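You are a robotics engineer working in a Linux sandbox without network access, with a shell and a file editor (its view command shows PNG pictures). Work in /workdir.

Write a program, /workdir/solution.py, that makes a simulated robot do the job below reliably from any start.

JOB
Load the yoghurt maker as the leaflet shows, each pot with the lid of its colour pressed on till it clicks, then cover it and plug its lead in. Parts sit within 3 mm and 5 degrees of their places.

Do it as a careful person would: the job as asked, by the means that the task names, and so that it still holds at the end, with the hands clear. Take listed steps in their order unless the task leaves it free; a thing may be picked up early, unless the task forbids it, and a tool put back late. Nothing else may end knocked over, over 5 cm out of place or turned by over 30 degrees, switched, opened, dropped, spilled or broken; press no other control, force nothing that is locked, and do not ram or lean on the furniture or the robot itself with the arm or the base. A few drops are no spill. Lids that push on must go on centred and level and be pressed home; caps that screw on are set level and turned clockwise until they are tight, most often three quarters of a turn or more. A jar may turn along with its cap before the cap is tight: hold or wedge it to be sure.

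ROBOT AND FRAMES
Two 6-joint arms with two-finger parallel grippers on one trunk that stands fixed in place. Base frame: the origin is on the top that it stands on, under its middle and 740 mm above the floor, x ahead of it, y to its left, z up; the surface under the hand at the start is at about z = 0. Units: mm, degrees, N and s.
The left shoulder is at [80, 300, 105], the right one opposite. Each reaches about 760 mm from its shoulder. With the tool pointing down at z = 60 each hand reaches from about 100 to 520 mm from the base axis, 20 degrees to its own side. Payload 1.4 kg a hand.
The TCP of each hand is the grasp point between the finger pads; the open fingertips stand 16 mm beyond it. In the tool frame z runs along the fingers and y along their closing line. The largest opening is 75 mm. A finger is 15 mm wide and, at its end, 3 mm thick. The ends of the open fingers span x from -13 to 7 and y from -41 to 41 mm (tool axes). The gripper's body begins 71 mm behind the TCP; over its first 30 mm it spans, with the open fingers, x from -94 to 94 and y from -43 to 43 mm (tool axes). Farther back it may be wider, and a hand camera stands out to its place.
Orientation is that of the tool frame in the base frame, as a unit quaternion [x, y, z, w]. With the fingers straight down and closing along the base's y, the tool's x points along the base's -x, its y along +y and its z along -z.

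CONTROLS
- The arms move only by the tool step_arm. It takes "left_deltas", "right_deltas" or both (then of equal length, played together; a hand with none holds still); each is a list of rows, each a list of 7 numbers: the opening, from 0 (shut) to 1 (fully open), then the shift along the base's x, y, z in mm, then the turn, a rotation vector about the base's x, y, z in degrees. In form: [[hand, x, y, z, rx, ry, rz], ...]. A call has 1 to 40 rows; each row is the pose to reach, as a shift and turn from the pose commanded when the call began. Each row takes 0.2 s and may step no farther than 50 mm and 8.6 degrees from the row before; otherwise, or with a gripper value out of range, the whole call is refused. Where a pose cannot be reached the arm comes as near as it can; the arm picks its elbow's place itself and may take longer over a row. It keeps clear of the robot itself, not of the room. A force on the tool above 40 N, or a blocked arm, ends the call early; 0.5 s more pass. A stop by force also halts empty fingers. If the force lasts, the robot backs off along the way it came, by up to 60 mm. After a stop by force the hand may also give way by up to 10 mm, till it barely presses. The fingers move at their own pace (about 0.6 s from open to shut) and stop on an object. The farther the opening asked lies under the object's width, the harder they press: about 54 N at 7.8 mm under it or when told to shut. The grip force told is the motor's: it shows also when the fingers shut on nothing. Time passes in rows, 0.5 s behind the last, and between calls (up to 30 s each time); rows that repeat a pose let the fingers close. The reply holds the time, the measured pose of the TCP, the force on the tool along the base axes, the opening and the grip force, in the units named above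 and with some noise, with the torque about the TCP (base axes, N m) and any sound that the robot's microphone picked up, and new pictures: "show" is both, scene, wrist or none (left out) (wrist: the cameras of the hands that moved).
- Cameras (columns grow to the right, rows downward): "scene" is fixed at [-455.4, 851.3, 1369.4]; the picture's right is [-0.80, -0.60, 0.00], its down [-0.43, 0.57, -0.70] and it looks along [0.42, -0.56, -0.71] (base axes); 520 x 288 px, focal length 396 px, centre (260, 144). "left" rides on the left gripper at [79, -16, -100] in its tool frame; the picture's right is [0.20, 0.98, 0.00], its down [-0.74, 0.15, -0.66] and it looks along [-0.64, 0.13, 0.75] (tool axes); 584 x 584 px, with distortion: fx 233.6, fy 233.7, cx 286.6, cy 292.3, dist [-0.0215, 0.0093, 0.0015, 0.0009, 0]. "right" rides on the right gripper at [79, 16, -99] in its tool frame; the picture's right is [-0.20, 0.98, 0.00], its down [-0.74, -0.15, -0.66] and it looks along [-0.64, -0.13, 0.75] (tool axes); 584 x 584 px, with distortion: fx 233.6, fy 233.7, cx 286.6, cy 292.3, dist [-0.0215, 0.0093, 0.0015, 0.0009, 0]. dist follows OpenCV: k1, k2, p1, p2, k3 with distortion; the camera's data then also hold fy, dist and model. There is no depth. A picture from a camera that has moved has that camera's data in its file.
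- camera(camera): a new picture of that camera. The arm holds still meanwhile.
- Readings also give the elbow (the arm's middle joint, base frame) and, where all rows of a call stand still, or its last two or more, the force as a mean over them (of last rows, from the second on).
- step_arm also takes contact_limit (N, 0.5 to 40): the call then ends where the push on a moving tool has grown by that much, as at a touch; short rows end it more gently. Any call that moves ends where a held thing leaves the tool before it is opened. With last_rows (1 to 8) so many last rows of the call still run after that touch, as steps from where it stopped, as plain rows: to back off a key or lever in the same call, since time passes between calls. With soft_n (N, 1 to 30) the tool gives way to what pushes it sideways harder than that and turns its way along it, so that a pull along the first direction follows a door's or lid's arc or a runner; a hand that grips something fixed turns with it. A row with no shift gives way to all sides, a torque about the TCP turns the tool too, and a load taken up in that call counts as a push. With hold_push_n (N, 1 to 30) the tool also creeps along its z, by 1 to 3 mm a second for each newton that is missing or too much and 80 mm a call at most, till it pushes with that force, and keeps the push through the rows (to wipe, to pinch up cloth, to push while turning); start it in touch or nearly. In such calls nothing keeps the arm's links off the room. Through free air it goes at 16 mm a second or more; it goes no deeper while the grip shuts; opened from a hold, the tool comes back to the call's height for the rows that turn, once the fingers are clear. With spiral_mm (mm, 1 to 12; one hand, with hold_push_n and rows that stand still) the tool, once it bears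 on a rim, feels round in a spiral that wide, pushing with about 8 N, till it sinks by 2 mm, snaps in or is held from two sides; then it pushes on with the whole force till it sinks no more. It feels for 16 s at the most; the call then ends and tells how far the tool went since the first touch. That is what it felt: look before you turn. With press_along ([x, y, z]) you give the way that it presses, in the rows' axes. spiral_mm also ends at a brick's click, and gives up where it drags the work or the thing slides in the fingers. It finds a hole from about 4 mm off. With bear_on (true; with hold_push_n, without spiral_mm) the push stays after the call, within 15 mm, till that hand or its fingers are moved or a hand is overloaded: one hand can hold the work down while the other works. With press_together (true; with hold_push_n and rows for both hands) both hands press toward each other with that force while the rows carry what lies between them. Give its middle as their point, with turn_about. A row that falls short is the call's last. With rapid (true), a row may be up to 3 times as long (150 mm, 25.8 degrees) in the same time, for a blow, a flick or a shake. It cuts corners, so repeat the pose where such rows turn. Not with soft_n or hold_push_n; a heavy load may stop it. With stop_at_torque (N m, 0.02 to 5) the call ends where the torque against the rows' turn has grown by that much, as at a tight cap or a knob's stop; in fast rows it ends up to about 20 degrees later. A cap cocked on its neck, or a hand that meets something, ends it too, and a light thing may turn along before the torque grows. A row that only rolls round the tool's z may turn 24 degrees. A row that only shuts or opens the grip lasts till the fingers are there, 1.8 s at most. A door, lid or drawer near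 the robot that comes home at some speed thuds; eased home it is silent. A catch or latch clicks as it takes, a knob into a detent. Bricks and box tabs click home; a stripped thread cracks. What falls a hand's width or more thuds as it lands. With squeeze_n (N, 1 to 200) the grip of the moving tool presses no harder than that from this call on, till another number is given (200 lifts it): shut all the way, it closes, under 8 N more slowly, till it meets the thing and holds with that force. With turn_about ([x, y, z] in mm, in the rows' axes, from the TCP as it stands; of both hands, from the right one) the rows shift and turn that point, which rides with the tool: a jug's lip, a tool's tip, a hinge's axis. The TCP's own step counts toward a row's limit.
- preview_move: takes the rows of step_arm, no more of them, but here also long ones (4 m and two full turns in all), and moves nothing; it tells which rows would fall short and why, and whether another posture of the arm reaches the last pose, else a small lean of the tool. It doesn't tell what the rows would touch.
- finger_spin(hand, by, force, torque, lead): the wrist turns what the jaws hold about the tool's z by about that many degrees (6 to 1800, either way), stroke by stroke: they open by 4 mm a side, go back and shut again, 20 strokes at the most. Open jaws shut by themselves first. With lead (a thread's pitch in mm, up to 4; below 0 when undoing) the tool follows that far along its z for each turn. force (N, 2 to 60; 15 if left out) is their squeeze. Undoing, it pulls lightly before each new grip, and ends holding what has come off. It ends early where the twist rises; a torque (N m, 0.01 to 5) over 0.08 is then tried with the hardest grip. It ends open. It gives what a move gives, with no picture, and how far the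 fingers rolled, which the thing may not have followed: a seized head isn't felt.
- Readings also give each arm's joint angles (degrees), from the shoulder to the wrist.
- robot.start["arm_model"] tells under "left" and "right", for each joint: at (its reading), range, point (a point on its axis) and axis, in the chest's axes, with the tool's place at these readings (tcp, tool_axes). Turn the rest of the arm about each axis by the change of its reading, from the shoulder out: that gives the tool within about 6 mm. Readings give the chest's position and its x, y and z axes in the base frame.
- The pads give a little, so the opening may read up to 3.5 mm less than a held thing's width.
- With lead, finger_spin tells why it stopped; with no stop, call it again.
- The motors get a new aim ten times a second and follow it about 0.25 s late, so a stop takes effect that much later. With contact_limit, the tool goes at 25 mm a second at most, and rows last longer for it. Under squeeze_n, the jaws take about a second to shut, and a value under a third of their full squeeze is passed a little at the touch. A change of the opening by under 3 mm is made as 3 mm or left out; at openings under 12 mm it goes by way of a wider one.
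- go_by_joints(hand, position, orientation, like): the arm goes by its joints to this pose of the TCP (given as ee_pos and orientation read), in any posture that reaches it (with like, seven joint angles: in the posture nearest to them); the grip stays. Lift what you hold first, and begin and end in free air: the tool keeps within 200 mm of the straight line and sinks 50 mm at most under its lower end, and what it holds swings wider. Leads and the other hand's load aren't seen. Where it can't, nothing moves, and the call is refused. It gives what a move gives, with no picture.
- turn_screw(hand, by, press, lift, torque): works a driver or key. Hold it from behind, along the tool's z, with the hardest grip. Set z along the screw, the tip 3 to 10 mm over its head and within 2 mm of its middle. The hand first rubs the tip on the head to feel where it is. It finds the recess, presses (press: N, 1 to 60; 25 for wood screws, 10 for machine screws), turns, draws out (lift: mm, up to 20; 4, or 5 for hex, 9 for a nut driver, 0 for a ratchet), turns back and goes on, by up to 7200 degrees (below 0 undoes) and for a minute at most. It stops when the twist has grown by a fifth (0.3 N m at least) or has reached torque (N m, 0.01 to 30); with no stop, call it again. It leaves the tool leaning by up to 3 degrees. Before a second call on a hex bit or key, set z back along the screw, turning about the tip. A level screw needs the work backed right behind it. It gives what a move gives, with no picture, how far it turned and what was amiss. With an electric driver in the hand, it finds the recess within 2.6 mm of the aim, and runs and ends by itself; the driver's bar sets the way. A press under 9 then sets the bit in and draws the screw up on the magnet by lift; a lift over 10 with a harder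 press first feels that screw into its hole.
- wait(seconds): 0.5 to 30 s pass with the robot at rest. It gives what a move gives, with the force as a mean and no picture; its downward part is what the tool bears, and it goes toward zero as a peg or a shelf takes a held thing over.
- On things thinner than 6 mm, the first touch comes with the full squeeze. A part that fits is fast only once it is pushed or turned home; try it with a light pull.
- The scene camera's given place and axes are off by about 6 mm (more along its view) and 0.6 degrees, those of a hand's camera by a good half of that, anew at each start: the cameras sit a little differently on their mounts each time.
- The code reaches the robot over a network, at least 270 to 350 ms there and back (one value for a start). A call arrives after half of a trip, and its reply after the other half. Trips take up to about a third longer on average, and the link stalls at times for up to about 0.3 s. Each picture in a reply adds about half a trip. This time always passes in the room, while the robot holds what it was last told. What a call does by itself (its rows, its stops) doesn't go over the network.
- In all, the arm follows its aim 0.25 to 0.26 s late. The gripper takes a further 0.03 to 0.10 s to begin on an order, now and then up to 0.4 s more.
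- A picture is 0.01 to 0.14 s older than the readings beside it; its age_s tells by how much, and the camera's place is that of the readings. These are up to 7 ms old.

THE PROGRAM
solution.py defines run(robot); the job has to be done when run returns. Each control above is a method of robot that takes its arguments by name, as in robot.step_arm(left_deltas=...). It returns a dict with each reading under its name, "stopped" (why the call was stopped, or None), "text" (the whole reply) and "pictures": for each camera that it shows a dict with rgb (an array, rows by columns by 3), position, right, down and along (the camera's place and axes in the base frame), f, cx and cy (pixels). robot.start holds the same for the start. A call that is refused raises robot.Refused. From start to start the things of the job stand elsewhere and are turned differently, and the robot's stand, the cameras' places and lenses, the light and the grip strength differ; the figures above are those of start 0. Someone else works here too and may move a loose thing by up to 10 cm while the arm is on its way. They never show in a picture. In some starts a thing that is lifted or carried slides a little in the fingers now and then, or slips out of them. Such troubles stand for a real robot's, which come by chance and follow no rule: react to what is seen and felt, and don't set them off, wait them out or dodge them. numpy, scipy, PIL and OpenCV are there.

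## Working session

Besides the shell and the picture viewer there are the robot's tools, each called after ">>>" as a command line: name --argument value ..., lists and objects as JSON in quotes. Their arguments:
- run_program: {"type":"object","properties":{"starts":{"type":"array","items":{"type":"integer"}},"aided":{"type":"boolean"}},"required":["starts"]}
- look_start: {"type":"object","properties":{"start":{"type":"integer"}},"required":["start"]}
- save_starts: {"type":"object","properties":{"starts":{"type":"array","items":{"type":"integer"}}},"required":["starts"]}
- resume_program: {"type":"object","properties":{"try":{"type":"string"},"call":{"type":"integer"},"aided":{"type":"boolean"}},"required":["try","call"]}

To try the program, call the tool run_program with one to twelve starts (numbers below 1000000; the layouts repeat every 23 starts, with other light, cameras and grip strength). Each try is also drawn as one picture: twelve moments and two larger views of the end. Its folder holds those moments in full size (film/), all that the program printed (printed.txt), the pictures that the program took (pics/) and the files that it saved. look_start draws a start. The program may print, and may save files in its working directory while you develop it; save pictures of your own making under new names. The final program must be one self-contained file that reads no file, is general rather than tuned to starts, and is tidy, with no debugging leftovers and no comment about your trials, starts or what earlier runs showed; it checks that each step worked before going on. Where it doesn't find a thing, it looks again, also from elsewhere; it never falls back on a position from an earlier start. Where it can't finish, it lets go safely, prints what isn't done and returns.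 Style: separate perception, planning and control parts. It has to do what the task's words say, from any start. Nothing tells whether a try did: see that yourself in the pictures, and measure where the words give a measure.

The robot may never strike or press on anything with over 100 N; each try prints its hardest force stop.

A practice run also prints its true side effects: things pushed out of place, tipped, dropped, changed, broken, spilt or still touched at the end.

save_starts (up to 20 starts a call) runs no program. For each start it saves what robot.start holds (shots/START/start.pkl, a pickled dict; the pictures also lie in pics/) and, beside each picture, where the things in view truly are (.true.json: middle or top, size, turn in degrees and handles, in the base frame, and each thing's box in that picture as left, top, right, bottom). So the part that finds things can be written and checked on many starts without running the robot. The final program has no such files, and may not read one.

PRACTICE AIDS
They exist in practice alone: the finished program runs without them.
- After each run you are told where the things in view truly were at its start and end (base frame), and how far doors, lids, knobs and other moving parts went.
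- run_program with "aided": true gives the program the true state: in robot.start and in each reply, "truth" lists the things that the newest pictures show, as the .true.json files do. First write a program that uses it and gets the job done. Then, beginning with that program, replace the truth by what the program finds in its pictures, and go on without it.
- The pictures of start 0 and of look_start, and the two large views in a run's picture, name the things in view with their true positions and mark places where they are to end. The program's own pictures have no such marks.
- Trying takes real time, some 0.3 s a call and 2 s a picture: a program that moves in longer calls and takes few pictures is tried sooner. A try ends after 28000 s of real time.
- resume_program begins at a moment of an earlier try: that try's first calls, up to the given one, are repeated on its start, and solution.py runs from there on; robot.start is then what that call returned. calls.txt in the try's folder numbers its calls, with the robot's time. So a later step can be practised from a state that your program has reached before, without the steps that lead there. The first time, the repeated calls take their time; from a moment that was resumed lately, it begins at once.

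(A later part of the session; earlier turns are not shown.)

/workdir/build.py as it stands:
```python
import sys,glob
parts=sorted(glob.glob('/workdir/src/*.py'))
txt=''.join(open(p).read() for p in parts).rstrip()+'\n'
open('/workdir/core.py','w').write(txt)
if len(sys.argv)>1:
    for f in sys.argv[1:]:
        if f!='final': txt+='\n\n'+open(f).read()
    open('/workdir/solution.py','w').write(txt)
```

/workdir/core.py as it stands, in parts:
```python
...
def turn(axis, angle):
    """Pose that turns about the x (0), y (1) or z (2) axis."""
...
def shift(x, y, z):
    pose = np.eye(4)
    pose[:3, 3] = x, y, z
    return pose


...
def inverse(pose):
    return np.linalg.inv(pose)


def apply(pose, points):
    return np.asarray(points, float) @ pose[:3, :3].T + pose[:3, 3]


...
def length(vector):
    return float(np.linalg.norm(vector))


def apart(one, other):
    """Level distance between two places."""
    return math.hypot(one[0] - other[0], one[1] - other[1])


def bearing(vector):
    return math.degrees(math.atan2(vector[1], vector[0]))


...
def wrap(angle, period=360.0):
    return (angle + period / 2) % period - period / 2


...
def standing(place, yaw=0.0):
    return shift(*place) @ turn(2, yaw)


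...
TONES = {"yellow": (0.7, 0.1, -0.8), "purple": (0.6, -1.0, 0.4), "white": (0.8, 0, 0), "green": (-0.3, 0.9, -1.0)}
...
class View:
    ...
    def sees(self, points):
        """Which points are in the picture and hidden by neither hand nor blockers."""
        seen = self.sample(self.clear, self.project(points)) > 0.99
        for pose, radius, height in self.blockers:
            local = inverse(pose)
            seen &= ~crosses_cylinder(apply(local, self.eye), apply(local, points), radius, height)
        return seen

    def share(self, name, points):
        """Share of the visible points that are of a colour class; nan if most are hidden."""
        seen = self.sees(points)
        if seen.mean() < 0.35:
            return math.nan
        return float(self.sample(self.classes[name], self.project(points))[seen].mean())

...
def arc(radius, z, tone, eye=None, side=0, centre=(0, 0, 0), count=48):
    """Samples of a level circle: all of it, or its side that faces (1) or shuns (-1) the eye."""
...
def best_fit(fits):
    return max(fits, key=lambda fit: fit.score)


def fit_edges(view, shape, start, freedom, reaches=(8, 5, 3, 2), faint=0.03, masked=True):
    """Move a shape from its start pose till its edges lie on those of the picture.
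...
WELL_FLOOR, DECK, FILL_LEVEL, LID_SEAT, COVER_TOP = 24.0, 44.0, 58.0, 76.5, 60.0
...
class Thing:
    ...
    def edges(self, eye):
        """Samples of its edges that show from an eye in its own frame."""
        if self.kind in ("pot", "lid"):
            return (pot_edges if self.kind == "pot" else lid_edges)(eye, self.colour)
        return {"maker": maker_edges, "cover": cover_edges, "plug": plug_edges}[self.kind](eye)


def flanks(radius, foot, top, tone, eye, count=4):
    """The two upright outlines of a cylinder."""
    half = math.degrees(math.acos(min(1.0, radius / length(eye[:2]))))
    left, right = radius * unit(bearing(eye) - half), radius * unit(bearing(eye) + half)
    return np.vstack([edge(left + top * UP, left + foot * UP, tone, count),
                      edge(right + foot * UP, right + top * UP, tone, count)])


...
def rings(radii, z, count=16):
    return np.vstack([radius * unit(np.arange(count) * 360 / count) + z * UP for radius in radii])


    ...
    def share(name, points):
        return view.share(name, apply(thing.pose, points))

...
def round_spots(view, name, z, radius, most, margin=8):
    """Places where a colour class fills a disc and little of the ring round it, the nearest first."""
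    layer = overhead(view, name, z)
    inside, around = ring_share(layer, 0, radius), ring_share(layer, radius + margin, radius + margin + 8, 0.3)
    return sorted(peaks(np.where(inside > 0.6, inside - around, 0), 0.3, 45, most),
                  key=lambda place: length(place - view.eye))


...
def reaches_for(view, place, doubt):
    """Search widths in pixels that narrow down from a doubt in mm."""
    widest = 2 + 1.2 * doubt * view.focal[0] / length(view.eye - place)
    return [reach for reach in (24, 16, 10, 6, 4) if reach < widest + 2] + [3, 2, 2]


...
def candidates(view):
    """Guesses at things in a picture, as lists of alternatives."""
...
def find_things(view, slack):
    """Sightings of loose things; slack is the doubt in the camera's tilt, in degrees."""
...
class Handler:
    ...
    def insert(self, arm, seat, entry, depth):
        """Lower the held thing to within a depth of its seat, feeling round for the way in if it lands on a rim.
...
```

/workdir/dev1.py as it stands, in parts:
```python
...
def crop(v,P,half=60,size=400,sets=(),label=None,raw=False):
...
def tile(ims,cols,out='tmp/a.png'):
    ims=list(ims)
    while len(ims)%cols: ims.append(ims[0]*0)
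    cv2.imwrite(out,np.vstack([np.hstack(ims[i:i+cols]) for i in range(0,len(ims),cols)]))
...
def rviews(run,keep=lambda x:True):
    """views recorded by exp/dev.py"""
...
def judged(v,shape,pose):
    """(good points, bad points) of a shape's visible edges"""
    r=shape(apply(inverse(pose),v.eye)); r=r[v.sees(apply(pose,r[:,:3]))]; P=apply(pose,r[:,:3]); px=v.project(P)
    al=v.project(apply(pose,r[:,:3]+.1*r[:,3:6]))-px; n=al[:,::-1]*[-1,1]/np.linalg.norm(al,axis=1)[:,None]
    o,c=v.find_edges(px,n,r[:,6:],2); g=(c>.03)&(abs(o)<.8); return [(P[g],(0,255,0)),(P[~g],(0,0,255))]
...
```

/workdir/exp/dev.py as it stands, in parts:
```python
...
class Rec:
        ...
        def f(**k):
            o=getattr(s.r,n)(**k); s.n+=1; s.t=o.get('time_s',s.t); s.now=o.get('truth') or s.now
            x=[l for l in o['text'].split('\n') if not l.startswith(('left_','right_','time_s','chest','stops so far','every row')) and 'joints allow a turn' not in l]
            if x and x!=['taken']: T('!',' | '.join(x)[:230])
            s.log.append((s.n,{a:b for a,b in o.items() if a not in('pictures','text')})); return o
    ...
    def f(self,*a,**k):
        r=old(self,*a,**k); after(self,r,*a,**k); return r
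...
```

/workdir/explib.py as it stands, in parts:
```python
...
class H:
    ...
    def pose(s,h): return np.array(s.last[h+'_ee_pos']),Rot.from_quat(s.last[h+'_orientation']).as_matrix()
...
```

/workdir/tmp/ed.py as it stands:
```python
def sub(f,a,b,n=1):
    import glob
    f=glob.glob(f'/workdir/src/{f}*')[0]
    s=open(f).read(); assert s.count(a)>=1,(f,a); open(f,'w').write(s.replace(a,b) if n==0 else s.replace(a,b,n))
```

>>> run_program --starts '[1,2,7,10,15,19]' --aided true

```text
start 1: the program ran to its end; ended at 286 s after 109 calls; force stops 0; side effects: none; picture: runs/070_start1/film.png
truly, at the start (base frame, mm): yoghurt maker middle [352.0, -292.0, 26.0], turned -90.0 degrees; plain yoghurt pot middle [429.0, -564.0, 32.0], turned 51.0 degrees; damson yoghurt pot middle [263.0, -489.0, 32.0], turned 25.0 degrees; quince yoghurt pot middle [430.0, -472.0, 32.0], turned -16.0 degrees; damson yoghurt pot middle [538.0, -400.0, 32.0], turned -42.0 degrees; quince yoghurt pot middle [140.0, -585.0, 32.0], turned 128.0 degrees; damson yoghurt pot middle [405.0, -678.0, 32.0], turned -62.0 degrees; quince yoghurt pot middle [534.0, -484.0, 32.0], turned 98.0 degrees; clear cover middle [544.0, 38.0, 42.0], turned -92.0 degrees; white pot lid middle [363.0, 59.0, 8.0], turned -93.0 degrees; purple pot lid middle [136.0, 169.0, 8.0], turned -114.0 degrees; yellow pot lid middle [143.0, -206.0, 8.0], turned 25.0 degrees; purple pot lid middle [150.0, -69.0, 8.0], turned -96.0 degrees; yellow pot lid middle [234.0, -595.0, 8.0], turned 26.0 degrees; purple pot lid middle [293.0, -50.0, 8.0], turned -109.0 degrees; yellow pot lid middle [314.0, 162.0, 8.0], turned 149.0 degrees
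truly, at the end (base frame, mm): yoghurt maker middle [352.0, -292.0, 26.0], turned -90.0 degrees; plain yoghurt pot middle [13.0, -508.0, 27.0], turned -66.0 degrees; damson yoghurt pot middle [220.0, 29.0, 32.0], turned 69.0 degrees; quince yoghurt pot middle [430.0, -472.0, 32.0], turned -16.0 degrees; damson yoghurt pot middle [538.0, -400.0, 32.0], turned -42.0 degrees; quince yoghurt pot middle [22.0, -667.0, 27.0], turned 127.0 degrees; damson yoghurt pot middle [405.0, -678.0, 32.0], turned -62.0 degrees; quince yoghurt pot middle [534.0, -484.0, 32.0], turned 98.0 degrees; clear cover middle [544.0, 38.0, 42.0], turned -92.0 degrees; white pot lid middle [363.0, 59.0, 8.0], turned -93.0 degrees; yellow pot lid middle [143.0, -206.0, 8.0], turned 25.0 degrees; purple pot lid middle [150.0, -69.0, 8.0], turned -96.0 degrees; yellow pot lid middle [234.0, -595.0, 8.0], turned 26.0 degrees; purple pot lid middle [293.0, -50.0, 8.0], turned -109.0 degrees; yellow pot lid middle [314.0, 162.0, 8.0], turned 149.0 degrees; lead plug middle [277.0, -120.0, 8.0], turned 90.0 degrees
The maker is loaded, covered and plugged in.
calls 109 time 285.3 cpu 53

start 2: the program ran to its end; ended at 277 s after 112 calls; force stops 0; side effects: none; picture: runs/070_start2/film.png
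truly, at the start (base frame, mm): yoghurt maker middle [352.0, -292.0, 26.0], turned -90.0 degrees; plain yoghurt pot middle [289.0, -722.0, 32.0], turned 35.0 degrees; damson yoghurt pot middle [379.0, -562.0, 32.0], turned -171.0 degrees; quince yoghurt pot middle [393.0, -472.0, 32.0], turned -119.0 degrees; damson yoghurt pot middle [160.0, -436.0, 32.0], turned 119.0 degrees; quince yoghurt pot middle [497.0, -508.0, 32.0], turned 169.0 degrees; damson yoghurt pot middle [229.0, -526.0, 32.0], turned -74.0 degrees; quince yoghurt pot middle [534.0, -366.0, 32.0], turned 148.0 degrees; clear cover middle [544.0, 50.0, 42.0], turned -88.0 degrees; white pot lid middle [350.0, 33.0, 8.0], turned 13.0 degrees; purple pot lid middle [178.0, 181.0, 8.0], turned 167.0 degrees; yellow pot lid middle [45.0, -100.0, 8.0], turned -76.0 degrees; purple pot lid middle [197.0, 60.0, 8.0], turned -171.0 degrees; yellow pot lid middle [530.0, -627.0, 8.0], turned 41.0 degrees; purple pot lid middle [384.0, -57.0, 8.0], turned -96.0 degrees; yellow pot lid middle [342.0, 253.0, 8.0], turned -140.0 degrees
truly, at the end (base frame, mm): yoghurt maker middle [352.0, -292.0, 26.0], turned -90.0 degrees; plain yoghurt pot middle [25.0, -546.0, 32.0], turned 76.0 degrees; damson yoghurt pot middle [379.0, -562.0, 32.0], turned -171.0 degrees; quince yoghurt pot middle [219.0, -32.0, 32.0], turned -110.0 degrees; damson yoghurt pot middle [160.0, -436.0, 32.0], turned 119.0 degrees; quince yoghurt pot middle [497.0, -508.0, 32.0], turned 169.0 degrees; damson yoghurt pot middle [80.0, -671.0, 32.0], turned -155.0 degrees; quince yoghurt pot middle [534.0, -366.0, 32.0], turned 148.0 degrees; clear cover middle [544.0, 50.0, 42.0], turned -88.0 degrees; yellow pot lid middle [45.0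, -100.0, 8.0], turned -76.0 degrees; yellow pot lid middle [530.0, -627.0, 8.0], turned 41.0 degrees; purple pot lid middle [384.0, -57.0, 8.0], turned -96.0 degrees; yellow pot lid middle [342.0, 253.0, 8.0], turned -140.0 degrees; lead plug middle [277.0, -120.0, 8.0], turned 90.0 degrees
The maker is loaded, covered and plugged in.
calls 112 time 276.9 cpu 54

start 7: the program ran to its end; ended at 229 s after 87 calls; force stops 0; side effects: none; picture: runs/070_start7/film.png
truly, at the start (base frame, mm): yoghurt maker middle [396.0, 180.0, 26.0], turned -135.0 degrees; plain yoghurt pot middle [318.0, -160.0, 32.0], turned -103.0 degrees; damson yoghurt pot middle [184.0, 212.0, 32.0], turned 165.0 degrees; quince yoghurt pot middle [221.0, 94.0, 32.0], turned -159.0 degrees; damson yoghurt pot middle [86.0, -82.0, 32.0], turned -55.0 degrees; damson yoghurt pot middle [195.0, -1.0, 32.0], turned -28.0 degrees; quince yoghurt pot middle [304.0, -29.0, 32.0], turned -100.0 degrees; clear cover middle [752.0, 298.0, 42.0], turned -136.0 degrees; white pot lid middle [540.0, 694.0, 8.0], turned -22.0 degrees; purple pot lid middle [593.0, 391.0, 8.0], turned 68.0 degrees; yellow pot lid middle [318.0, 345.0, 8.0], turned -51.0 degrees; purple pot lid middle [651.0, 505.0, 8.0], turned 123.0 degrees; yellow pot lid middle [390.0, -78.0, 8.0], turned -95.0 degrees; purple pot lid middle [592.0, 104.0, 8.0], turned -11.0 degrees; yellow pot lid middle [471.0, 499.0, 8.0], turned 29.0 degrees; lead plug middle [464.0, 356.0, 8.0], turned 45.0 degrees
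truly, at the end (base frame, mm): yoghurt maker middle [396.0, 180.0, 26.0], turned -135.0 degrees; plain yoghurt pot middle [141.0, -129.0, 27.0], turned 63.0 degrees; damson yoghurt pot middle [184.0, 212.0, 32.0], turned 165.0 degrees; quince yoghurt pot middle [221.0, 94.0, 32.0], turned -159.0 degrees; damson yoghurt pot middle [86.0, -82.0, 32.0], turned -55.0 degrees; damson yoghurt pot middle [195.0, -1.0, 32.0], turned -28.0 degrees; quince yoghurt pot middle [303.0, -29.0, 32.0], turned -100.0 degrees; clear cover middle [752.0, 298.0, 42.0], turned -136.0 degrees; white pot lid middle [540.0, 694.0, 8.0], turned -22.0 degrees; purple pot lid middle [593.0, 391.0, 8.0], turned 68.0 degrees; yellow pot lid middle [318.0, 345.0, 8.0], turned -51.0 degrees; purple pot lid middle [651.0, 505.0, 8.0], turned 123.0 degrees; yellow pot lid middle [390.0, -78.0, 8.0], turned -95.0 degrees; purple pot lid middle [592.0, 104.0, 8.0], turned -11.0 degrees; yellow pot lid middle [471.0, 499.0, 8.0], turned 29.0 degrees; lead plug middle [464.0, 356.0, 8.0], turned 45.0 degrees
70 gather () the right arm was stopped
Could not gather: the right arm was stopped.
Not done: gather.
calls 87 time 229.0 cpu 49

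start 10: the program ran to its end; ended at 272 s after 114 calls; force stops 0; side effects: none; picture: runs/070_start10/film.png
truly, at the start (base frame, mm): yoghurt maker middle [352.0, -292.0, 26.0], turned -90.0 degrees; plain yoghurt pot middle [152.0, -487.0, 32.0], turned 11.0 degrees; damson yoghurt pot middle [169.0, -310.0, 32.0], turned 91.0 degrees; quince yoghurt pot middle [407.0, -480.0, 32.0], turned 51.0 degrees; damson yoghurt pot middle [491.0, -627.0, 32.0], turned 115.0 degrees; quince yoghurt pot middle [74.0, -573.0, 32.0], turned -100.0 degrees; damson yoghurt pot middle [538.0, -536.0, 32.0], turned -105.0 degrees; quince yoghurt pot middle [548.0, -245.0, 32.0], turned 21.0 degrees; clear cover middle [521.0, 30.0, 42.0], turned -94.0 degrees; white pot lid middle [331.0, 276.0, 8.0], turned -127.0 degrees; purple pot lid middle [73.0, 136.0, 8.0], turned -176.0 degrees; yellow pot lid middle [252.0, -51.0, 8.0], turned -83.0 degrees; purple pot lid middle [115.0, -45.0, 8.0], turned -66.0 degrees; yellow pot lid middle [267.0, -700.0, 8.0], turned -163.0 degrees; yellow pot lid middle [345.0, 91.0, 8.0], turned -96.0 degrees; lead plug middle [277.0, -120.0, 8.0], turned 90.0 degrees
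truly, at the end (base frame, mm): yoghurt maker middle [352.0, -292.0, 26.0], turned -90.0 degrees; plain yoghurt pot middle [259.0, -494.0, 27.0], turned 93.0 degrees; damson yoghurt pot middle [169.0, -310.0, 32.0], turned 91.0 degrees; quince yoghurt pot middle [407.0, -480.0, 32.0], turned 51.0 degrees; damson yoghurt pot middle [491.0, -627.0, 32.0], turned 115.0 degrees; quince yoghurt pot middle [228.0, -569.0, 27.0], turned -64.0 degrees; damson yoghurt pot middle [64.0, -561.0, 32.0], turned 117.0 degrees; quince yoghurt pot middle [548.0, -245.0, 32.0], turned 21.0 degrees; clear cover middle [521.0, 30.0, 42.0], turned -94.0 degrees; white pot lid middle [331.0, 276.0, 8.0], turned -127.0 degrees; purple pot lid middle [73.0, 136.0, 8.0], turned -176.0 degrees; yellow pot lid middle [252.0, -51.0, 8.0], turned -83.0 degrees; yellow pot lid middle [267.0, -700.0, 8.0], turned -163.0 degrees
The maker is loaded, covered and plugged in.
calls 114 time 271.4 cpu 53

start 15: the program ran to its end; ended at 281 s after 111 calls; force stops 0; side effects: none; picture: runs/070_start15/film.png
truly, at the start (base frame, mm): yoghurt maker middle [352.0, -292.0, 26.0], turned -90.0 degrees; plain yoghurt pot middle [536.0, -409.0, 32.0], turned 123.0 degrees; damson yoghurt pot middle [360.0, -554.0, 32.0], turned -113.0 degrees; quince yoghurt pot middle [459.0, -586.0, 32.0], turned -12.0 degrees; damson yoghurt pot middle [407.0, -703.0, 32.0], turned 42.0 degrees; quince yoghurt pot middle [171.0, -498.0, 32.0], turned 54.0 degrees; damson yoghurt pot middle [251.0, -767.0, 32.0], turned 162.0 degrees; quince yoghurt pot middle [543.0, -516.0, 32.0], turned -117.0 degrees; clear cover middle [521.0, 58.0, 42.0], turned -101.0 degrees; white pot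 lid middle [165.0, -154.0, 8.0], turned -150.0 degrees; purple pot lid middle [225.0, 130.0, 8.0], turned -27.0 degrees; yellow pot lid middle [162.0, -271.0, 8.0], turned -134.0 degrees; purple pot lid middle [258.0, -30.0, 8.0], turned 155.0 degrees; yellow pot lid middle [438.0, -474.0, 8.0], turned -94.0 degrees; purple pot lid middle [341.0, -12.0, 8.0], turned -88.0 degrees; yellow pot lid middle [338.0, 104.0, 8.0], turned 24.0 degrees
truly, at the end (base frame, mm): yoghurt maker middle [352.0, -292.0, 26.0], turned -90.0 degrees; plain yoghurt pot middle [191.0, -638.0, 27.0], turned -68.0 degrees; damson yoghurt pot middle [26.0, -529.0, 27.0], turned 102.0 degrees; quince yoghurt pot middle [459.0, -586.0, 32.0], turned -12.0 degrees; damson yoghurt pot middle [407.0, -703.0, 32.0], turned 42.0 degrees; quince yoghurt pot middle [190.0, -33.0, 32.0], turned -115.0 degrees; damson yoghurt pot middle [251.0, -767.0, 32.0], turned 162.0 degrees; quince yoghurt pot middle [543.0, -516.0, 32.0], turned -117.0 degrees; clear cover middle [521.0, 58.0, 42.0], turned -101.0 degrees; white pot lid middle [165.0, -154.0, 8.0], turned -150.0 degrees; purple pot lid middle [225.0, 130.0, 8.0], turned -27.0 degrees; yellow pot lid middle [162.0, -271.0, 8.0], turned -134.0 degrees; purple pot lid middle [258.0, -30.0, 8.0], turned 155.0 degrees; yellow pot lid middle [438.0, -474.0, 8.0], turned -94.0 degrees; purple pot lid middle [341.0, -12.0, 8.0], turned -88.0 degrees; lead plug middle [277.0, -120.0, 8.0], turned 90.0 degrees
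The maker is loaded, covered and plugged in.
calls 111 time 280.9 cpu 57

start 19: the program ran to its end; ended at 261 s after 107 calls; force stops 0; side effects: none; picture: runs/070_start19/film.png
truly, at the start (base frame, mm): yoghurt maker middle [352.0, -292.0, 26.0], turned -90.0 degrees; plain yoghurt pot middle [115.0, -639.0, 32.0], turned 82.0 degrees; damson yoghurt pot middle [341.0, -743.0, 32.0], turned -9.0 degrees; quince yoghurt pot middle [540.0, -297.0, 32.0], turned 13.0 degrees; damson yoghurt pot middle [377.0, -535.0, 32.0], turned 34.0 degrees; quince yoghurt pot middle [212.0, -465.0, 32.0], turned -74.0 degrees; damson yoghurt pot middle [347.0, -651.0, 32.0], turned -56.0 degrees; quince yoghurt pot middle [460.0, -673.0, 32.0], turned 53.0 degrees; clear cover middle [513.0, 34.0, 42.0], turned -86.0 degrees; white pot lid middle [328.0, 58.0, 8.0], turned -88.0 degrees; purple pot lid middle [152.0, -221.0, 8.0], turned 34.0 degrees; yellow pot lid middle [344.0, -54.0, 8.0], turned 70.0 degrees; purple pot lid middle [163.0, 27.0, 8.0], turned 91.0 degrees; yellow pot lid middle [487.0, -567.0, 8.0], turned 35.0 degrees; purple pot lid middle [234.0, 187.0, 8.0], turned 73.0 degrees; yellow pot lid middle [335.0, 226.0, 8.0], turned -52.0 degrees
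truly, at the end (base frame, mm): yoghurt maker middle [352.0, -292.0, 26.0], turned -90.0 degrees; plain yoghurt pot middle [7.0, -515.0, 27.0], turned 128.0 degrees; damson yoghurt pot middle [341.0, -743.0, 32.0], turned -9.0 degrees; quince yoghurt pot middle [540.0, -297.0, 32.0], turned 13.0 degrees; damson yoghurt pot middle [342.0, -536.0, 32.0], turned 8.0 degrees; quince yoghurt pot middle [38.0, -622.0, 32.0], turned -54.0 degrees; damson yoghurt pot middle [347.0, -651.0, 32.0], turned -56.0 degrees; quince yoghurt pot middle [460.0, -673.0, 32.0], turned 53.0 degrees; clear cover middle [513.0, 34.0, 42.0], turned -86.0 degrees; white pot lid middle [328.0, 58.0, 8.0], turned -88.0 degrees; purple pot lid middle [152.0, -221.0, 8.0], turned 34.0 degrees; yellow pot lid middle [344.0, -54.0, 8.0], turned 70.0 degrees; purple pot lid middle [163.0, 27.0, 8.0], turned 91.0 degrees; yellow pot lid middle [487.0, -567.0, 8.0], turned 35.0 degrees; purple pot lid middle [234.0, 187.0, 8.0], turned 73.0 degrees; yellow pot lid middle [335.0, 226.0, 8.0], turned -52.0 degrees
The maker is loaded, covered and plugged in.
calls 107 time 260.5 cpu 52
```

```bash
cd /workdir && cat > tmp/h3.py <<'E'
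from dev1 import *
def data():
    out=[]
    for s in (1,7,10,15,19):
        R=rviews(f'070_start{s}',lambda x:any('yoghurt pot' in t['name'] and t['tilt']>60 for t in x['truth']))
        for n,v in R.items():
            for t in v.truth:
                if 'yoghurt pot' in t['name'] and t['tilt']>60:
                    P=np.array(t['centre'],float)
                    if length(v.eye-P)<330 and v.sees(P+rings((20,),0)).mean()>.6: out.append((s,n,v,t,P))
    return out
if __name__=='__main__':
    D=data(); print(len(D))
    tile([crop(v,P,half=int(75*233/length(v.eye-P)),size=200,label=f'{s}/{n} {length(v.eye-P):.0f}') for s,n,v,t,P in D[:40]],8)
E
./py tmp/h3.py; ./trc 070_start7 60 75
```

```text
36
64 175s  sink 0.0 off [-0. -0.] F [0.2 0.1 0.5]
68 181s  drift 0.57
68 181s  load [ 0.   0.3 38.3] pitch 15.09 lean 0.28 [294.4 -32.   58.5] 0.92/48 0.92/48 w 53.1 ([304., -30.,  55.]), 0)
70 192s ! the right forearm leant on something, up to 18 N | stopped in row 6 (right hand): the arm was blocked; the commanded pose is now the measured one
70 192s TROUBLE gather the right arm was stopped
```

View /workdir/tmp/a.png

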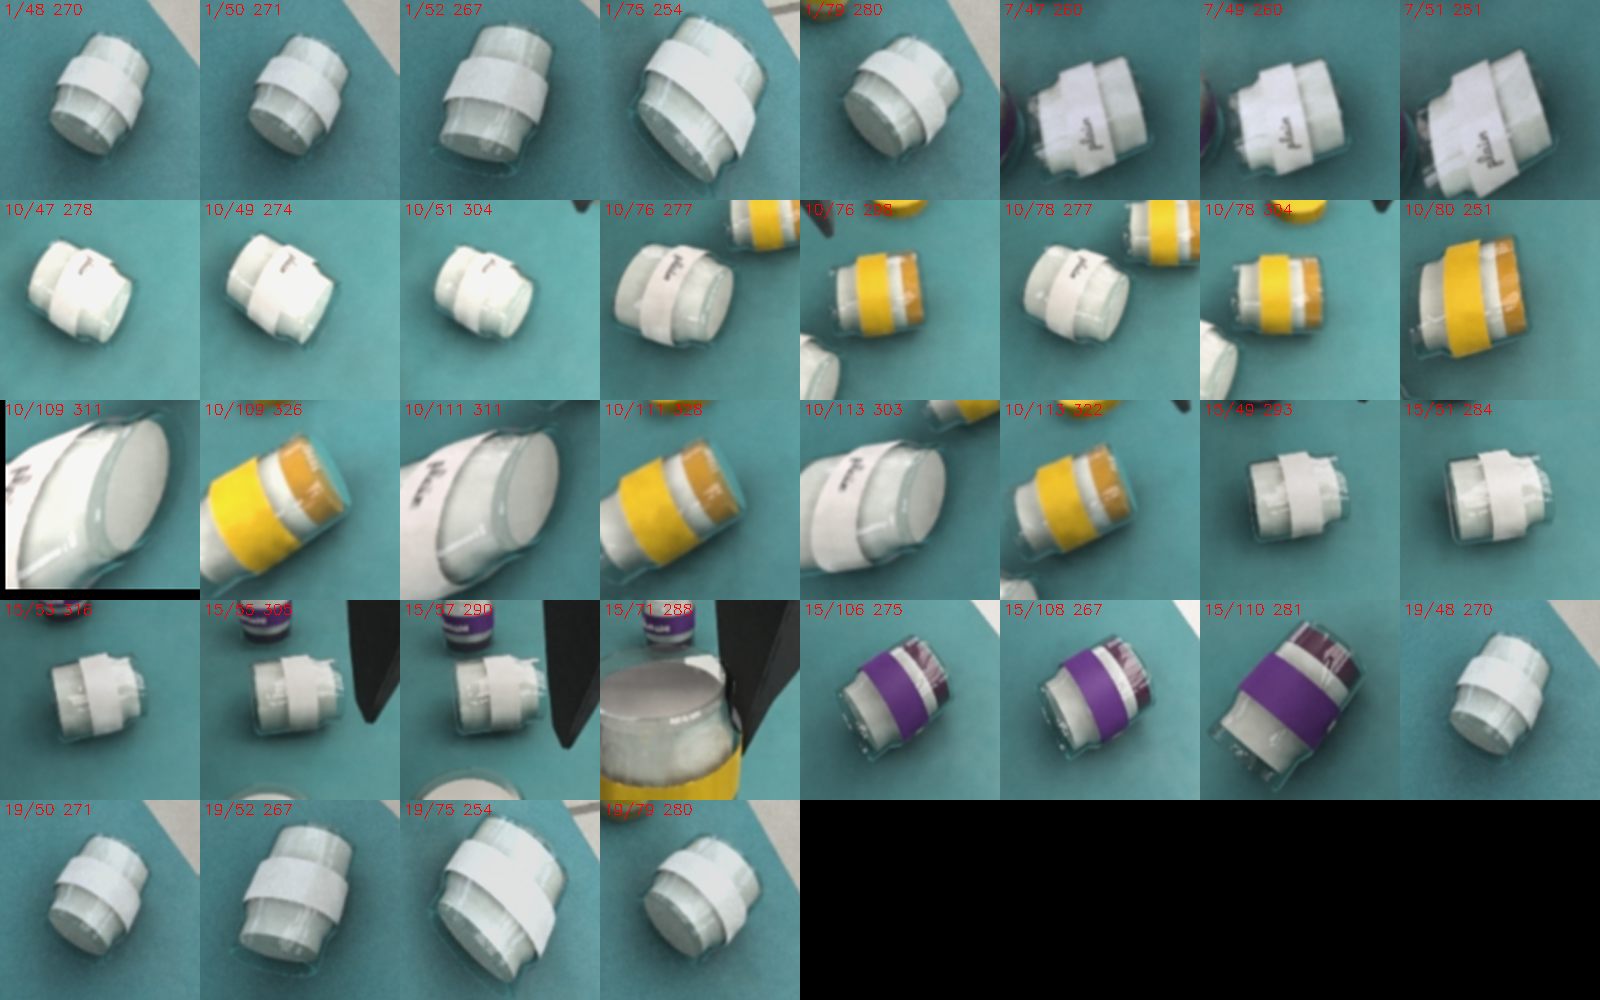

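```bash
cd /workdir && rm -rf tmp/src_069 && cp -r src tmp/src_069 && PYTHONPATH=tmp python3 - <<'E'
from ed import sub
sub('40','''# A thing's frame lies in the middle of its foot. The maker's x points to its socket, the plug's to its nose.
RADIUS = {"pot": 27.3, "lid": 28.0, "maker": 115.0, "cover": 107.0, "plug": 24.0}
HEIGHT = {"pot": 64.0, "lid": 16.0, "maker": 52.0, "cover": 84.0, "plug": 16.0}
MIDDLE = {"pot": 58.0, "lid": 8.0, "maker": 44.0, "cover": 75.0, "plug": 8.0}
''','''# A thing's frame lies on the table under its middle.
# The maker's x points to its socket, the plug's to its nose, a fallen pot's to its foot.
RADIUS = {"pot": 27.3, "fallen pot": 38.0, "lid": 28.0, "maker": 115.0, "cover": 107.0, "plug": 24.0}
HEIGHT = {"pot": 64.0, "fallen pot": 54.0, "lid": 16.0, "maker": 52.0, "cover": 84.0, "plug": 16.0}
MIDDLE = {"pot": 58.0, "fallen pot": 27.0, "lid": 8.0, "maker": 44.0, "cover": 75.0, "plug": 8.0}
POINTED = ("plug", "fallen pot")
ON_FOOT = shift(-27, 0, 34) @ turn(1, 90)       # a fallen pot's frame in that of the standing one
''')
sub('40','''if self.kind in ("pot", "lid") else self.kind''','''if self.kind.endswith(("pot", "lid")) else self.kind''')
sub('40','''(0, 0, 16, 84)], "plug": [(0, 0, 14, 16)]}''','''(0, 0, 16, 84)], "plug": [(0, 0, 14, 16)],
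                 "fallen pot": [(-8, 0, 29, 55), (8, 0, 29, 55)]}''')
sub('40','''        if self.kind in ("pot", "lid"):
            return (pot_edges if self.kind == "pot" else lid_edges)(eye, self.colour)
        return {"maker": maker_edges, "cover": cover_edges, "plug": plug_edges}[self.kind](eye)
''','''        coloured = {"pot": pot_edges, "fallen pot": fallen_pot_edges, "lid": lid_edges}
        if self.kind in coloured:
            return coloured[self.kind](eye, self.colour)
        return {"maker": maker_edges, "cover": cover_edges, "plug": plug_edges}[self.kind](eye)


def placed(pose, rows):
    """Edge samples given in a frame with this pose."""
    return np.c_[apply(pose, rows[:, :3]), rows[:, 3:6] @ pose[:3, :3].T, rows[:, 6:]]
''')
sub('40','''def held_edges(thing, eye):''','''def fallen_pot_edges(eye, colour):
    """The outline and the label. Of either end, the outline has the far half if it faces the eye, else the near half."""
    eye, tone, white = apply(ON_FOOT, eye), np.array(TONES[colour]), np.array(TONES["white"])
    label = tone * (colour != "white")
    rows = [flanks(27.3, 23.8, 44.1, tone, eye, 6), flanks(24.6, 15, 23, white, eye, 2), flanks(24.6, 5, 14, tone, eye, 2),
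            arc(27.3, 44.1, -label, eye, 1, count=32), arc(27.3, 23.8, label, eye, 1, count=32),
            arc(21.5, FILL_LEVEL, white, eye, -1) if eye[2] > FILL_LEVEL else arc(21.5, FILL_LEVEL, -white, eye, 1),
            arc(23.1, 2.5, tone, eye, 1) if eye[2] > 2.5 else arc(23.1, 2.5, -tone, eye, -1)]
    return placed(inverse(ON_FOOT), np.vstack(rows))


def held_edges(thing, eye):''')
sub('40','''        rows = part.edges(apply(inverse(part.pose), eye))
        rows[:, :3], rows[:, 3:6] = apply(part.pose, rows[:, :3]), rows[:, 3:6] @ part.pose[:3, :3].T
''','''        rows = placed(part.pose, part.edges(apply(inverse(part.pose), eye)))
''')
E
cat > tmp/h4.py <<'E'
from dev1 import *
sys.path.insert(0,'tmp'); from h3 import data
CO=dict(quince='yellow',damson='purple',plain='white')
D=data(); R=rviews('069_start117',lambda x:x['n'] in (161,163,169,171))
D+=[(117,n,v,dict(name='damson'),np.array([348,-566,27.])) for n,v in R.items()]
pickle.dump([(s,n,v,t,P) for s,n,v,t,P in D[:0]],open('tmp/fd.pkl','wb'))
ims=[]
for s,n,v,t,P in D:
    c=CO[t['name'].split()[0]]; th=Thing('fallen pot',c,np.eye(4)); t0=time.time()
    F=[fit_edges(v,th.edges,standing((P+o)*[1,1,0],y),[12,12,5,0,0,12],reaches_for(v,P,12)) for y in range(0,360,30) for o in ([0,0,0],[-12,-4,0])]
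    b=best_fit(F); y=bearing(b.pose[:,0]); o=best_fit([f for f in F if abs(wrap(bearing(f.pose[:,0])-y))>60])
    print(s,n,c,b.pose[:3,3]-P*[1,1,0],f'{y:.0f} {b.share:.2f}/{b.count} other {wrap(bearing(o.pose[:,0])-y):.0f} {o.share:.2f}/{o.count} {time.time()-t0:.1f}s')
    ims.append(crop(v,P,half=int(60*233/length(v.eye-P)),size=300,sets=judged(v,th.edges,b.pose),label=f'{s}/{n}'))
tile(ims[::2][:20],5)
E
./py tmp/h4.py
```

```text
1 48 white [ 1.04 -0.75  1.17] -142 0.95/89 other -174 0.59/56 0.3s
1 50 white [ 2.41 -0.97  1.24] -142 0.95/90 other -173 0.61/59 0.3s
1 52 white [ 1.09 -1.48  0.24] -142 0.96/94 other 177 0.51/49 0.3s
1 75 white [ 2.32 -0.77  1.12] -143 0.88/85 other 176 0.51/48 0.3s
1 79 white [ 2.21 -0.13  1.53] -142 0.91/88 other 174 0.57/54 0.3s
7 47 white [-12.02  -0.65  -0.95] -27 0.85/82 other 180 0.55/53 0.3s
7 49 white [-12.55  -0.61  -0.78] -27 0.87/83 other -180 0.61/59 0.3s
7 51 white [-12.15  -0.15  -1.75] -27 0.74/68 other 180 0.57/52 0.3s
10 47 white [10.6   0.93 -1.03] 3 0.85/81 other -177 0.56/54 0.3s
10 49 white [10.83  0.15 -1.26] 3 0.89/85 other -88 0.33/31 0.3s
10 51 white [ 9.41  0.25 -0.73] 3 0.88/84 other -75 0.38/36 0.3s
10 76 white [11.46 -0.18  0.17] 3 0.94/91 other -77 0.40/39 0.3s
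10 76 yellow [  0.93 -13.43  -2.33] 26 0.52/48 other -179 0.34/32 0.2s
10 78 white [12.15  1.18 -0.04] 3 0.95/92 other 66 0.39/38 0.3s
10 78 yellow [  2.52 -14.77  -5.01] 27 0.51/48 other -167 0.31/29 0.2s
10 80 yellow [-0.9  -5.85 -0.62] 27 0.44/41 other 179 0.24/23 0.3s
10 109 white [6.16 0.45 0.52] 160 0.37/19 other -177 0.30/16 0.3s
10 109 yellow [12.41 -4.32 -3.17] 12 0.32/31 other -161 0.28/27 0.3s
10 111 white [ 7.76 -2.52  3.62] -67 0.32/30 other -107 0.30/28 0.4s
10 111 yellow [12.67 -5.01 -3.83] 12 0.40/38 other 141 0.24/23 0.2s
10 113 white [12.95 -0.51 -0.96] -10 0.46/44 other -64 0.37/36 0.2s
10 113 yellow [-6.65 -1.7   6.65] 28 0.37/36 other -92 0.35/34 0.2s
15 49 white [ 1.18 -6.25 -1.92] 21 0.87/85 other -171 0.52/50 0.3s
15 51 white [ 0.46 -6.19 -3.01] 20 0.64/61 other -171 0.48/46 0.3s
15 53 white [-0.04 -6.17 -1.05] 23 0.93/87 other 166 0.50/47 0.3s
15 55 white [ 1.72 -7.88 -0.73] 21 0.79/77 other 179 0.57/56 0.3s
15 57 white [ 1.04 -8.17 -0.27] 21 0.74/72 other -171 0.61/50 0.3s
15 71 white [  2.39 -10.26  -0.52] -154 0.36/19 other 161 0.33/17 0.3s
15 106 purple [ 3.98 -4.62 -0.45] -167 0.92/88 other -179 0.46/44 0.4s
15 108 purple [ 3.84 -3.84  0.04] -167 0.94/91 other -179 0.45/44 0.3s
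15 110 purple [ 4.24 -3.63  0.13] -167 0.98/92 other -180 0.46/43 0.2s
19 48 white [ 1.04 -0.75  1.17] -142 0.95/89 other -174 0.59/56 0.3s
19 50 white [ 2.41 -0.97  1.24] -142 0.95/90 other -173 0.61/59 0.3s
19 52 white [ 1.09 -1.48  0.24] -142 0.96/94 other 177 0.51/49 0.3s
19 75 white [ 2.32 -0.77  1.12] -143 0.88/85 other 176 0.51/48 0.3s
19 79 white [ 2.21 -0.13  1.53] -142 0.91/88 other 174 0.57/54 0.3s
117 161 purple [ 4.45 -1.51 -3.21] 163 0.88/68 other -166 0.39/26 0.2s
117 163 purple [ 3.89 -0.   -2.15] 163 0.88/84 other 176 0.55/52 0.2s
117 169 purple [ 1.93 -1.39 -0.45] 162 0.83/79 other 178 0.46/43 0.2s
117 171 purple [ 4.06 -1.61 -1.16] 162 0.83/67 other 180 0.52/45 0.3s
```

View /workdir/tmp/a.png

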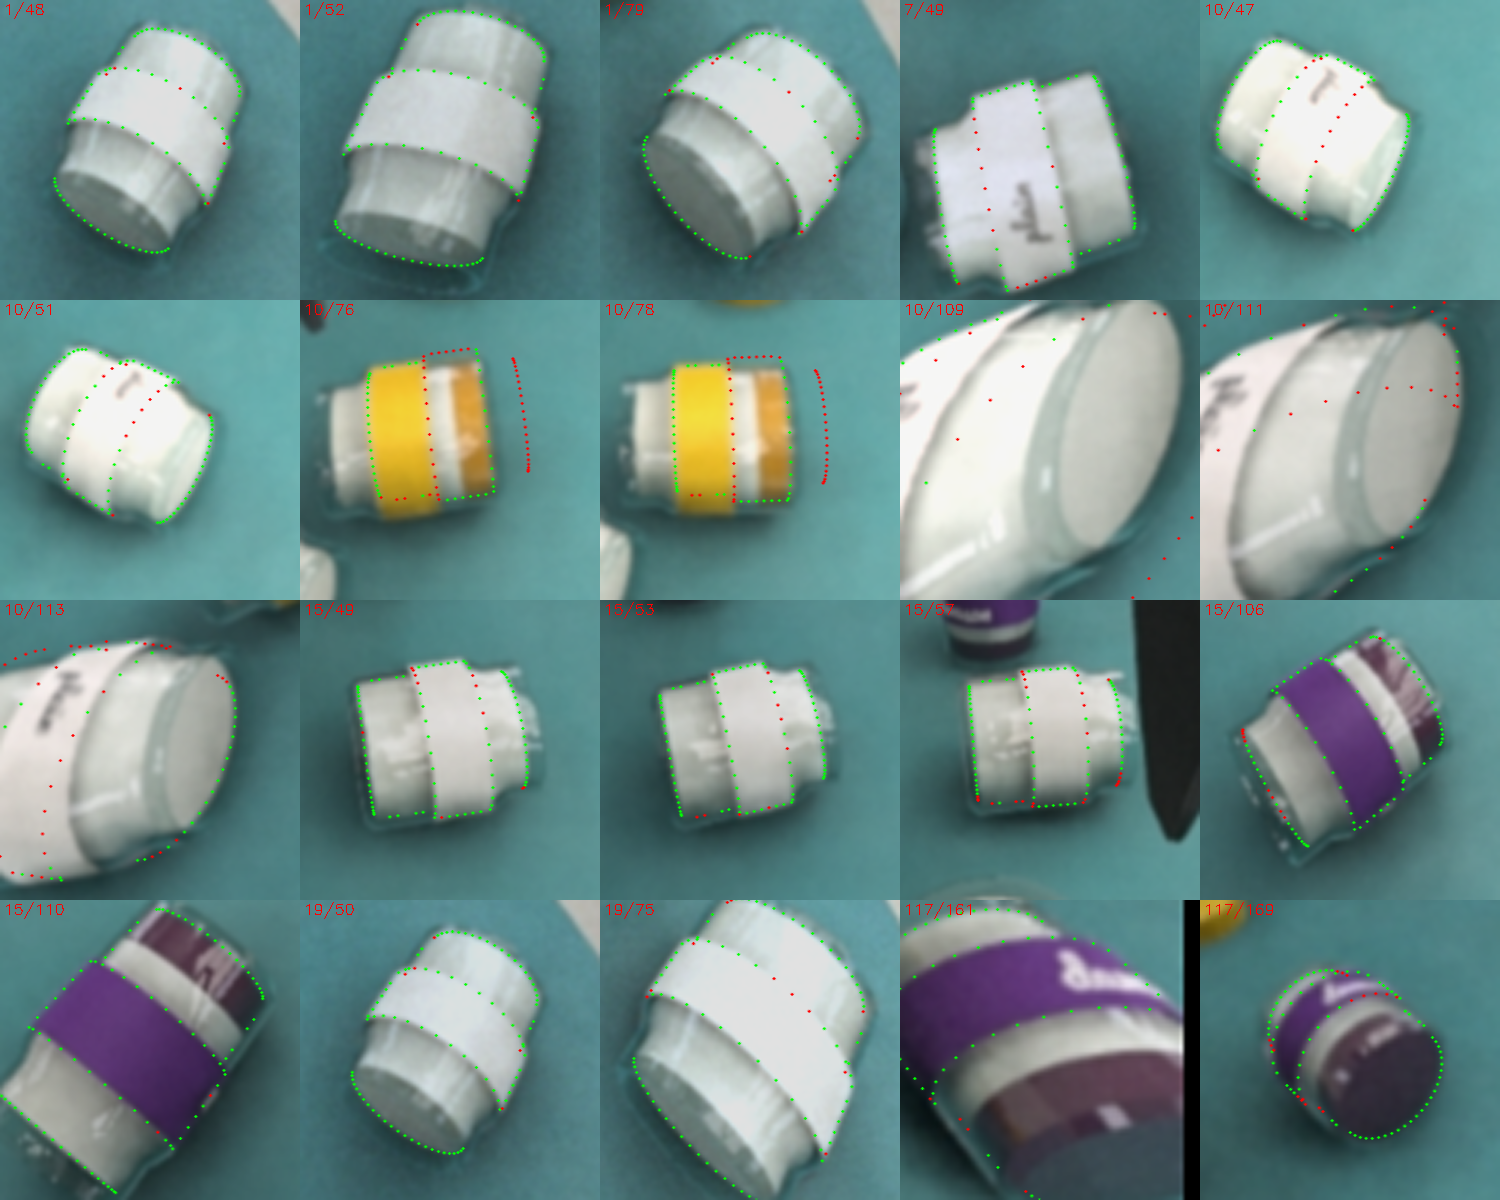

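```bash
cd /workdir && PYTHONPATH=tmp python3 - <<'E'
from ed import sub
sub('30','''        masks = {"table": table,
''','''        masks = {"table": table,
                 "other": ~table,
''')
sub('40','''    if thing.kind == "lid":
        return on_table and''','''    if thing.kind == "fallen pot":
        return share(colour, [(x, y, 53) for x in (-6, 0, 6) for y in range(-12, 13, 4)]) > 0.4
    if thing.kind == "lid":
        return on_table and''')
sub('45','''12 if thing.kind == "plug" else 0]''','''12 * (thing.kind in POINTED)]''')
sub('45','''def candidates(view):
    """Guesses at things in a picture, as lists of alternatives."""''','''def candidates(view, dropped):
    """Guesses at things in a picture, as lists of alternatives. Pots of a colour that has been dropped may lie on their sides."""
    for colour in dropped:
        for place in round_spots(view, "other", MIDDLE["fallen pot"], 24, 8, 18):
            yield [Thing("fallen pot", colour, standing(place, yaw)) for yaw in range(0, 360, 30)]''')
sub('45','''def find_things(view, slack):''','''def find_things(view, slack, dropped=()):''')
sub('45','''in candidates(view):''','''in candidates(view, dropped):''')
E
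cat > tmp/h5.py <<'E'
from dev1 import *
sys.path.insert(0,'tmp'); from h3 import data
CO=dict(quince='yellow',damson='purple',plain='white')
D=data(); R=rviews('069_start117',lambda x:x['n'] in (161,163,169,171))
D+=[(117,n,v,dict(name='damson'),np.array([348,-566,27.])) for n,v in R.items()]
for s,n,v,t,P in D:
    if s==19: continue
    c=CO[t['name'].split()[0]]; t0=time.time()
    v.blockers=[v.scene.maker.blocker]
    F=find_things(v,.7,[c])
    print(s,n,c,f'{time.time()-t0:.1f}s',[(o.kind,o.colour,(o.place-P)[:2].round(),round(o.yaw),round(o.share,2),round(o.error,1)) for o in F if o.kind=='fallen pot' or apart(o.place,P)<60])
E
./py tmp/h5.py
```

```text
1 48 white 1.9s []
1 50 white 1.8s [('fallen pot', 'white', array([ 2., -2.]), -142, 0.96, np.float64(3.5))]
1 52 white 1.4s [('fallen pot', 'white', array([ 1., -2.]), -142, 0.95, np.float64(3.4))]
1 75 white 1.9s [('fallen pot', 'white', array([ 2., -1.]), -143, 0.88, np.float64(3.2)), ('fallen pot', 'white', array([  27., -125.]), 69, 0.63, np.float64(4.1))]
1 79 white 3.2s [('fallen pot', 'white', array([  32., -110.]), -98, 0.64, np.float64(4.7))]
7 47 white 3.7s [('fallen pot', 'white', array([-12.,  -1.]), -27, 0.84, np.float64(3.3)), ('fallen pot', 'white', array([153.,  97.]), 40, 0.64, np.float64(5.2))]
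7 49 white 2.2s [('fallen pot', 'white', array([-13.,  -1.]), -27, 0.85, np.float64(3.3))]
7 51 white 2.2s [('fallen pot', 'white', array([-12.,  -1.]), -27, 0.76, np.float64(3.1))]
10 47 white 1.9s [('fallen pot', 'white', array([10.,  1.]), 3, 0.86, np.float64(3.7)), ('fallen pot', 'white', array([159.,  17.]), -22, 0.66, np.float64(5.1))]
10 49 white 2.6s [('fallen pot', 'white', array([10.,  1.]), 3, 0.88, np.float64(3.6)), ('fallen pot', 'white', array([160.,  17.]), -29, 0.66, np.float64(4.8))]
10 51 white 2.5s [('fallen pot', 'white', array([9., 1.]), 3, 0.89, np.float64(4.2))]
10 76 white 1.9s [('fallen pot', 'white', array([12., -0.]), 3, 0.95, np.float64(3.7))]
10 76 yellow 2.0s [('fallen pot', 'yellow', array([17.,  1.]), -154, 0.99, np.float64(4.3))]
10 78 white 2.1s [('fallen pot', 'white', array([12.,  1.]), 3, 0.94, np.float64(3.7)), ('fallen pot', 'white', array([162.,  16.]), -17, 0.64, np.float64(5.2))]
10 78 yellow 2.1s [('fallen pot', 'yellow', array([18.,  2.]), -153, 1.0, np.float64(4.3))]
10 80 yellow 2.7s [('fallen pot', 'yellow', array([19.,  1.]), -153, 0.94, np.float64(3.3))]
10 109 white 1.5s [('fallen pot', 'white', array([13., -0.]), 3, 0.91, np.float64(4.5))]
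10 109 yellow 1.6s [('fallen pot', 'yellow', array([19.,  1.]), -153, 0.85, np.float64(4.9))]
10 111 white 1.8s [('fallen pot', 'white', array([13., -0.]), 3, 0.87, np.float64(4.5))]
10 111 yellow 1.6s [('fallen pot', 'yellow', array([19.,  1.]), -152, 0.89, np.float64(5.0))]
10 113 white 1.9s [('fallen pot', 'white', array([12., -0.]), 3, 0.9, np.float64(4.3))]
10 113 yellow 1.7s [('fallen pot', 'yellow', array([18.,  1.]), -153, 0.94, np.float64(4.8))]
15 49 white 1.9s [('fallen pot', 'white', array([ 1., -5.]), 21, 0.88, np.float64(4.0))]
15 51 white 2.6s []
15 53 white 2.3s [('fallen pot', 'white', array([-0., -5.]), 23, 0.89, np.float64(4.5))]
15 55 white 2.2s [('fallen pot', 'white', array([ 2., -7.]), 21, 0.81, np.float64(5.3))]
15 57 white 2.9s []
15 71 white 2.8s []
15 106 purple 2.1s [('fallen pot', 'purple', array([ 4., -4.]), -167, 0.91, np.float64(3.6))]
15 108 purple 1.8s [('fallen pot', 'purple', array([ 4., -4.]), -167, 0.94, np.float64(3.4))]
15 110 purple 1.7s [('fallen pot', 'purple', array([ 4., -4.]), -167, 0.97, np.float64(3.7))]
117 161 purple 2.0s [('fallen pot', 'purple', array([3., 2.]), 163, 0.9, np.float64(5.8))]
117 163 purple 2.1s [('fallen pot', 'purple', array([2., 2.]), 163, 0.88, np.float64(6.9))]
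117 169 purple 2.4s [('fallen pot', 'purple', array([ 2., -1.]), 162, 0.82, np.float64(6.1))]
117 171 purple 1.9s [('fallen pot', 'purple', array([ 4., -1.]), 162, 0.84, np.float64(3.1))]
```

```bash
cd /workdir && cat > tmp/h6.py <<'E'
from dev1 import *
for s,n,P in ((1,48,[13,-508,0]),(1,79,[13,-508,0]),(15,51,[191,-644,0]),(15,57,[191,-644,0]),(1,50,[13,-508,0])):
    v=rviews(f'070_start{s}',lambda x:x['n']==n)[n]; P=np.array(P,float)
    for place in round_spots(v,'other',27,24,8,18):
        if apart(place,P)<60:
            th=Thing('fallen pot','white',np.eye(4)); rise=1.5+math.radians(.7)*length(place-v.eye); d=rise+8
            F=[fit_edges(v,th.edges,standing(place,y),[d,d,rise,0,0,12],reaches_for(v,place,d)) for y in range(0,360,15)]
            print(s,n,place-P,[(y*15,round(f.share,2)) for y,f in enumerate(F) if f.share>.55])
E
./py tmp/h6.py
```

```text
1 48 [-13. -17.   0.] []
1 79 [-13. -17.   0.] [(15, 0.58), (30, 0.58), (45, 0.58), (60, 0.56), (195, 0.9)]
15 51 [ 4. -1.  0.] [(15, 0.64), (30, 0.62), (45, 0.65)]
1 50 [ -8. -17.   0.] [(30, 0.56), (45, 0.61), (60, 0.62), (210, 0.96)]
```

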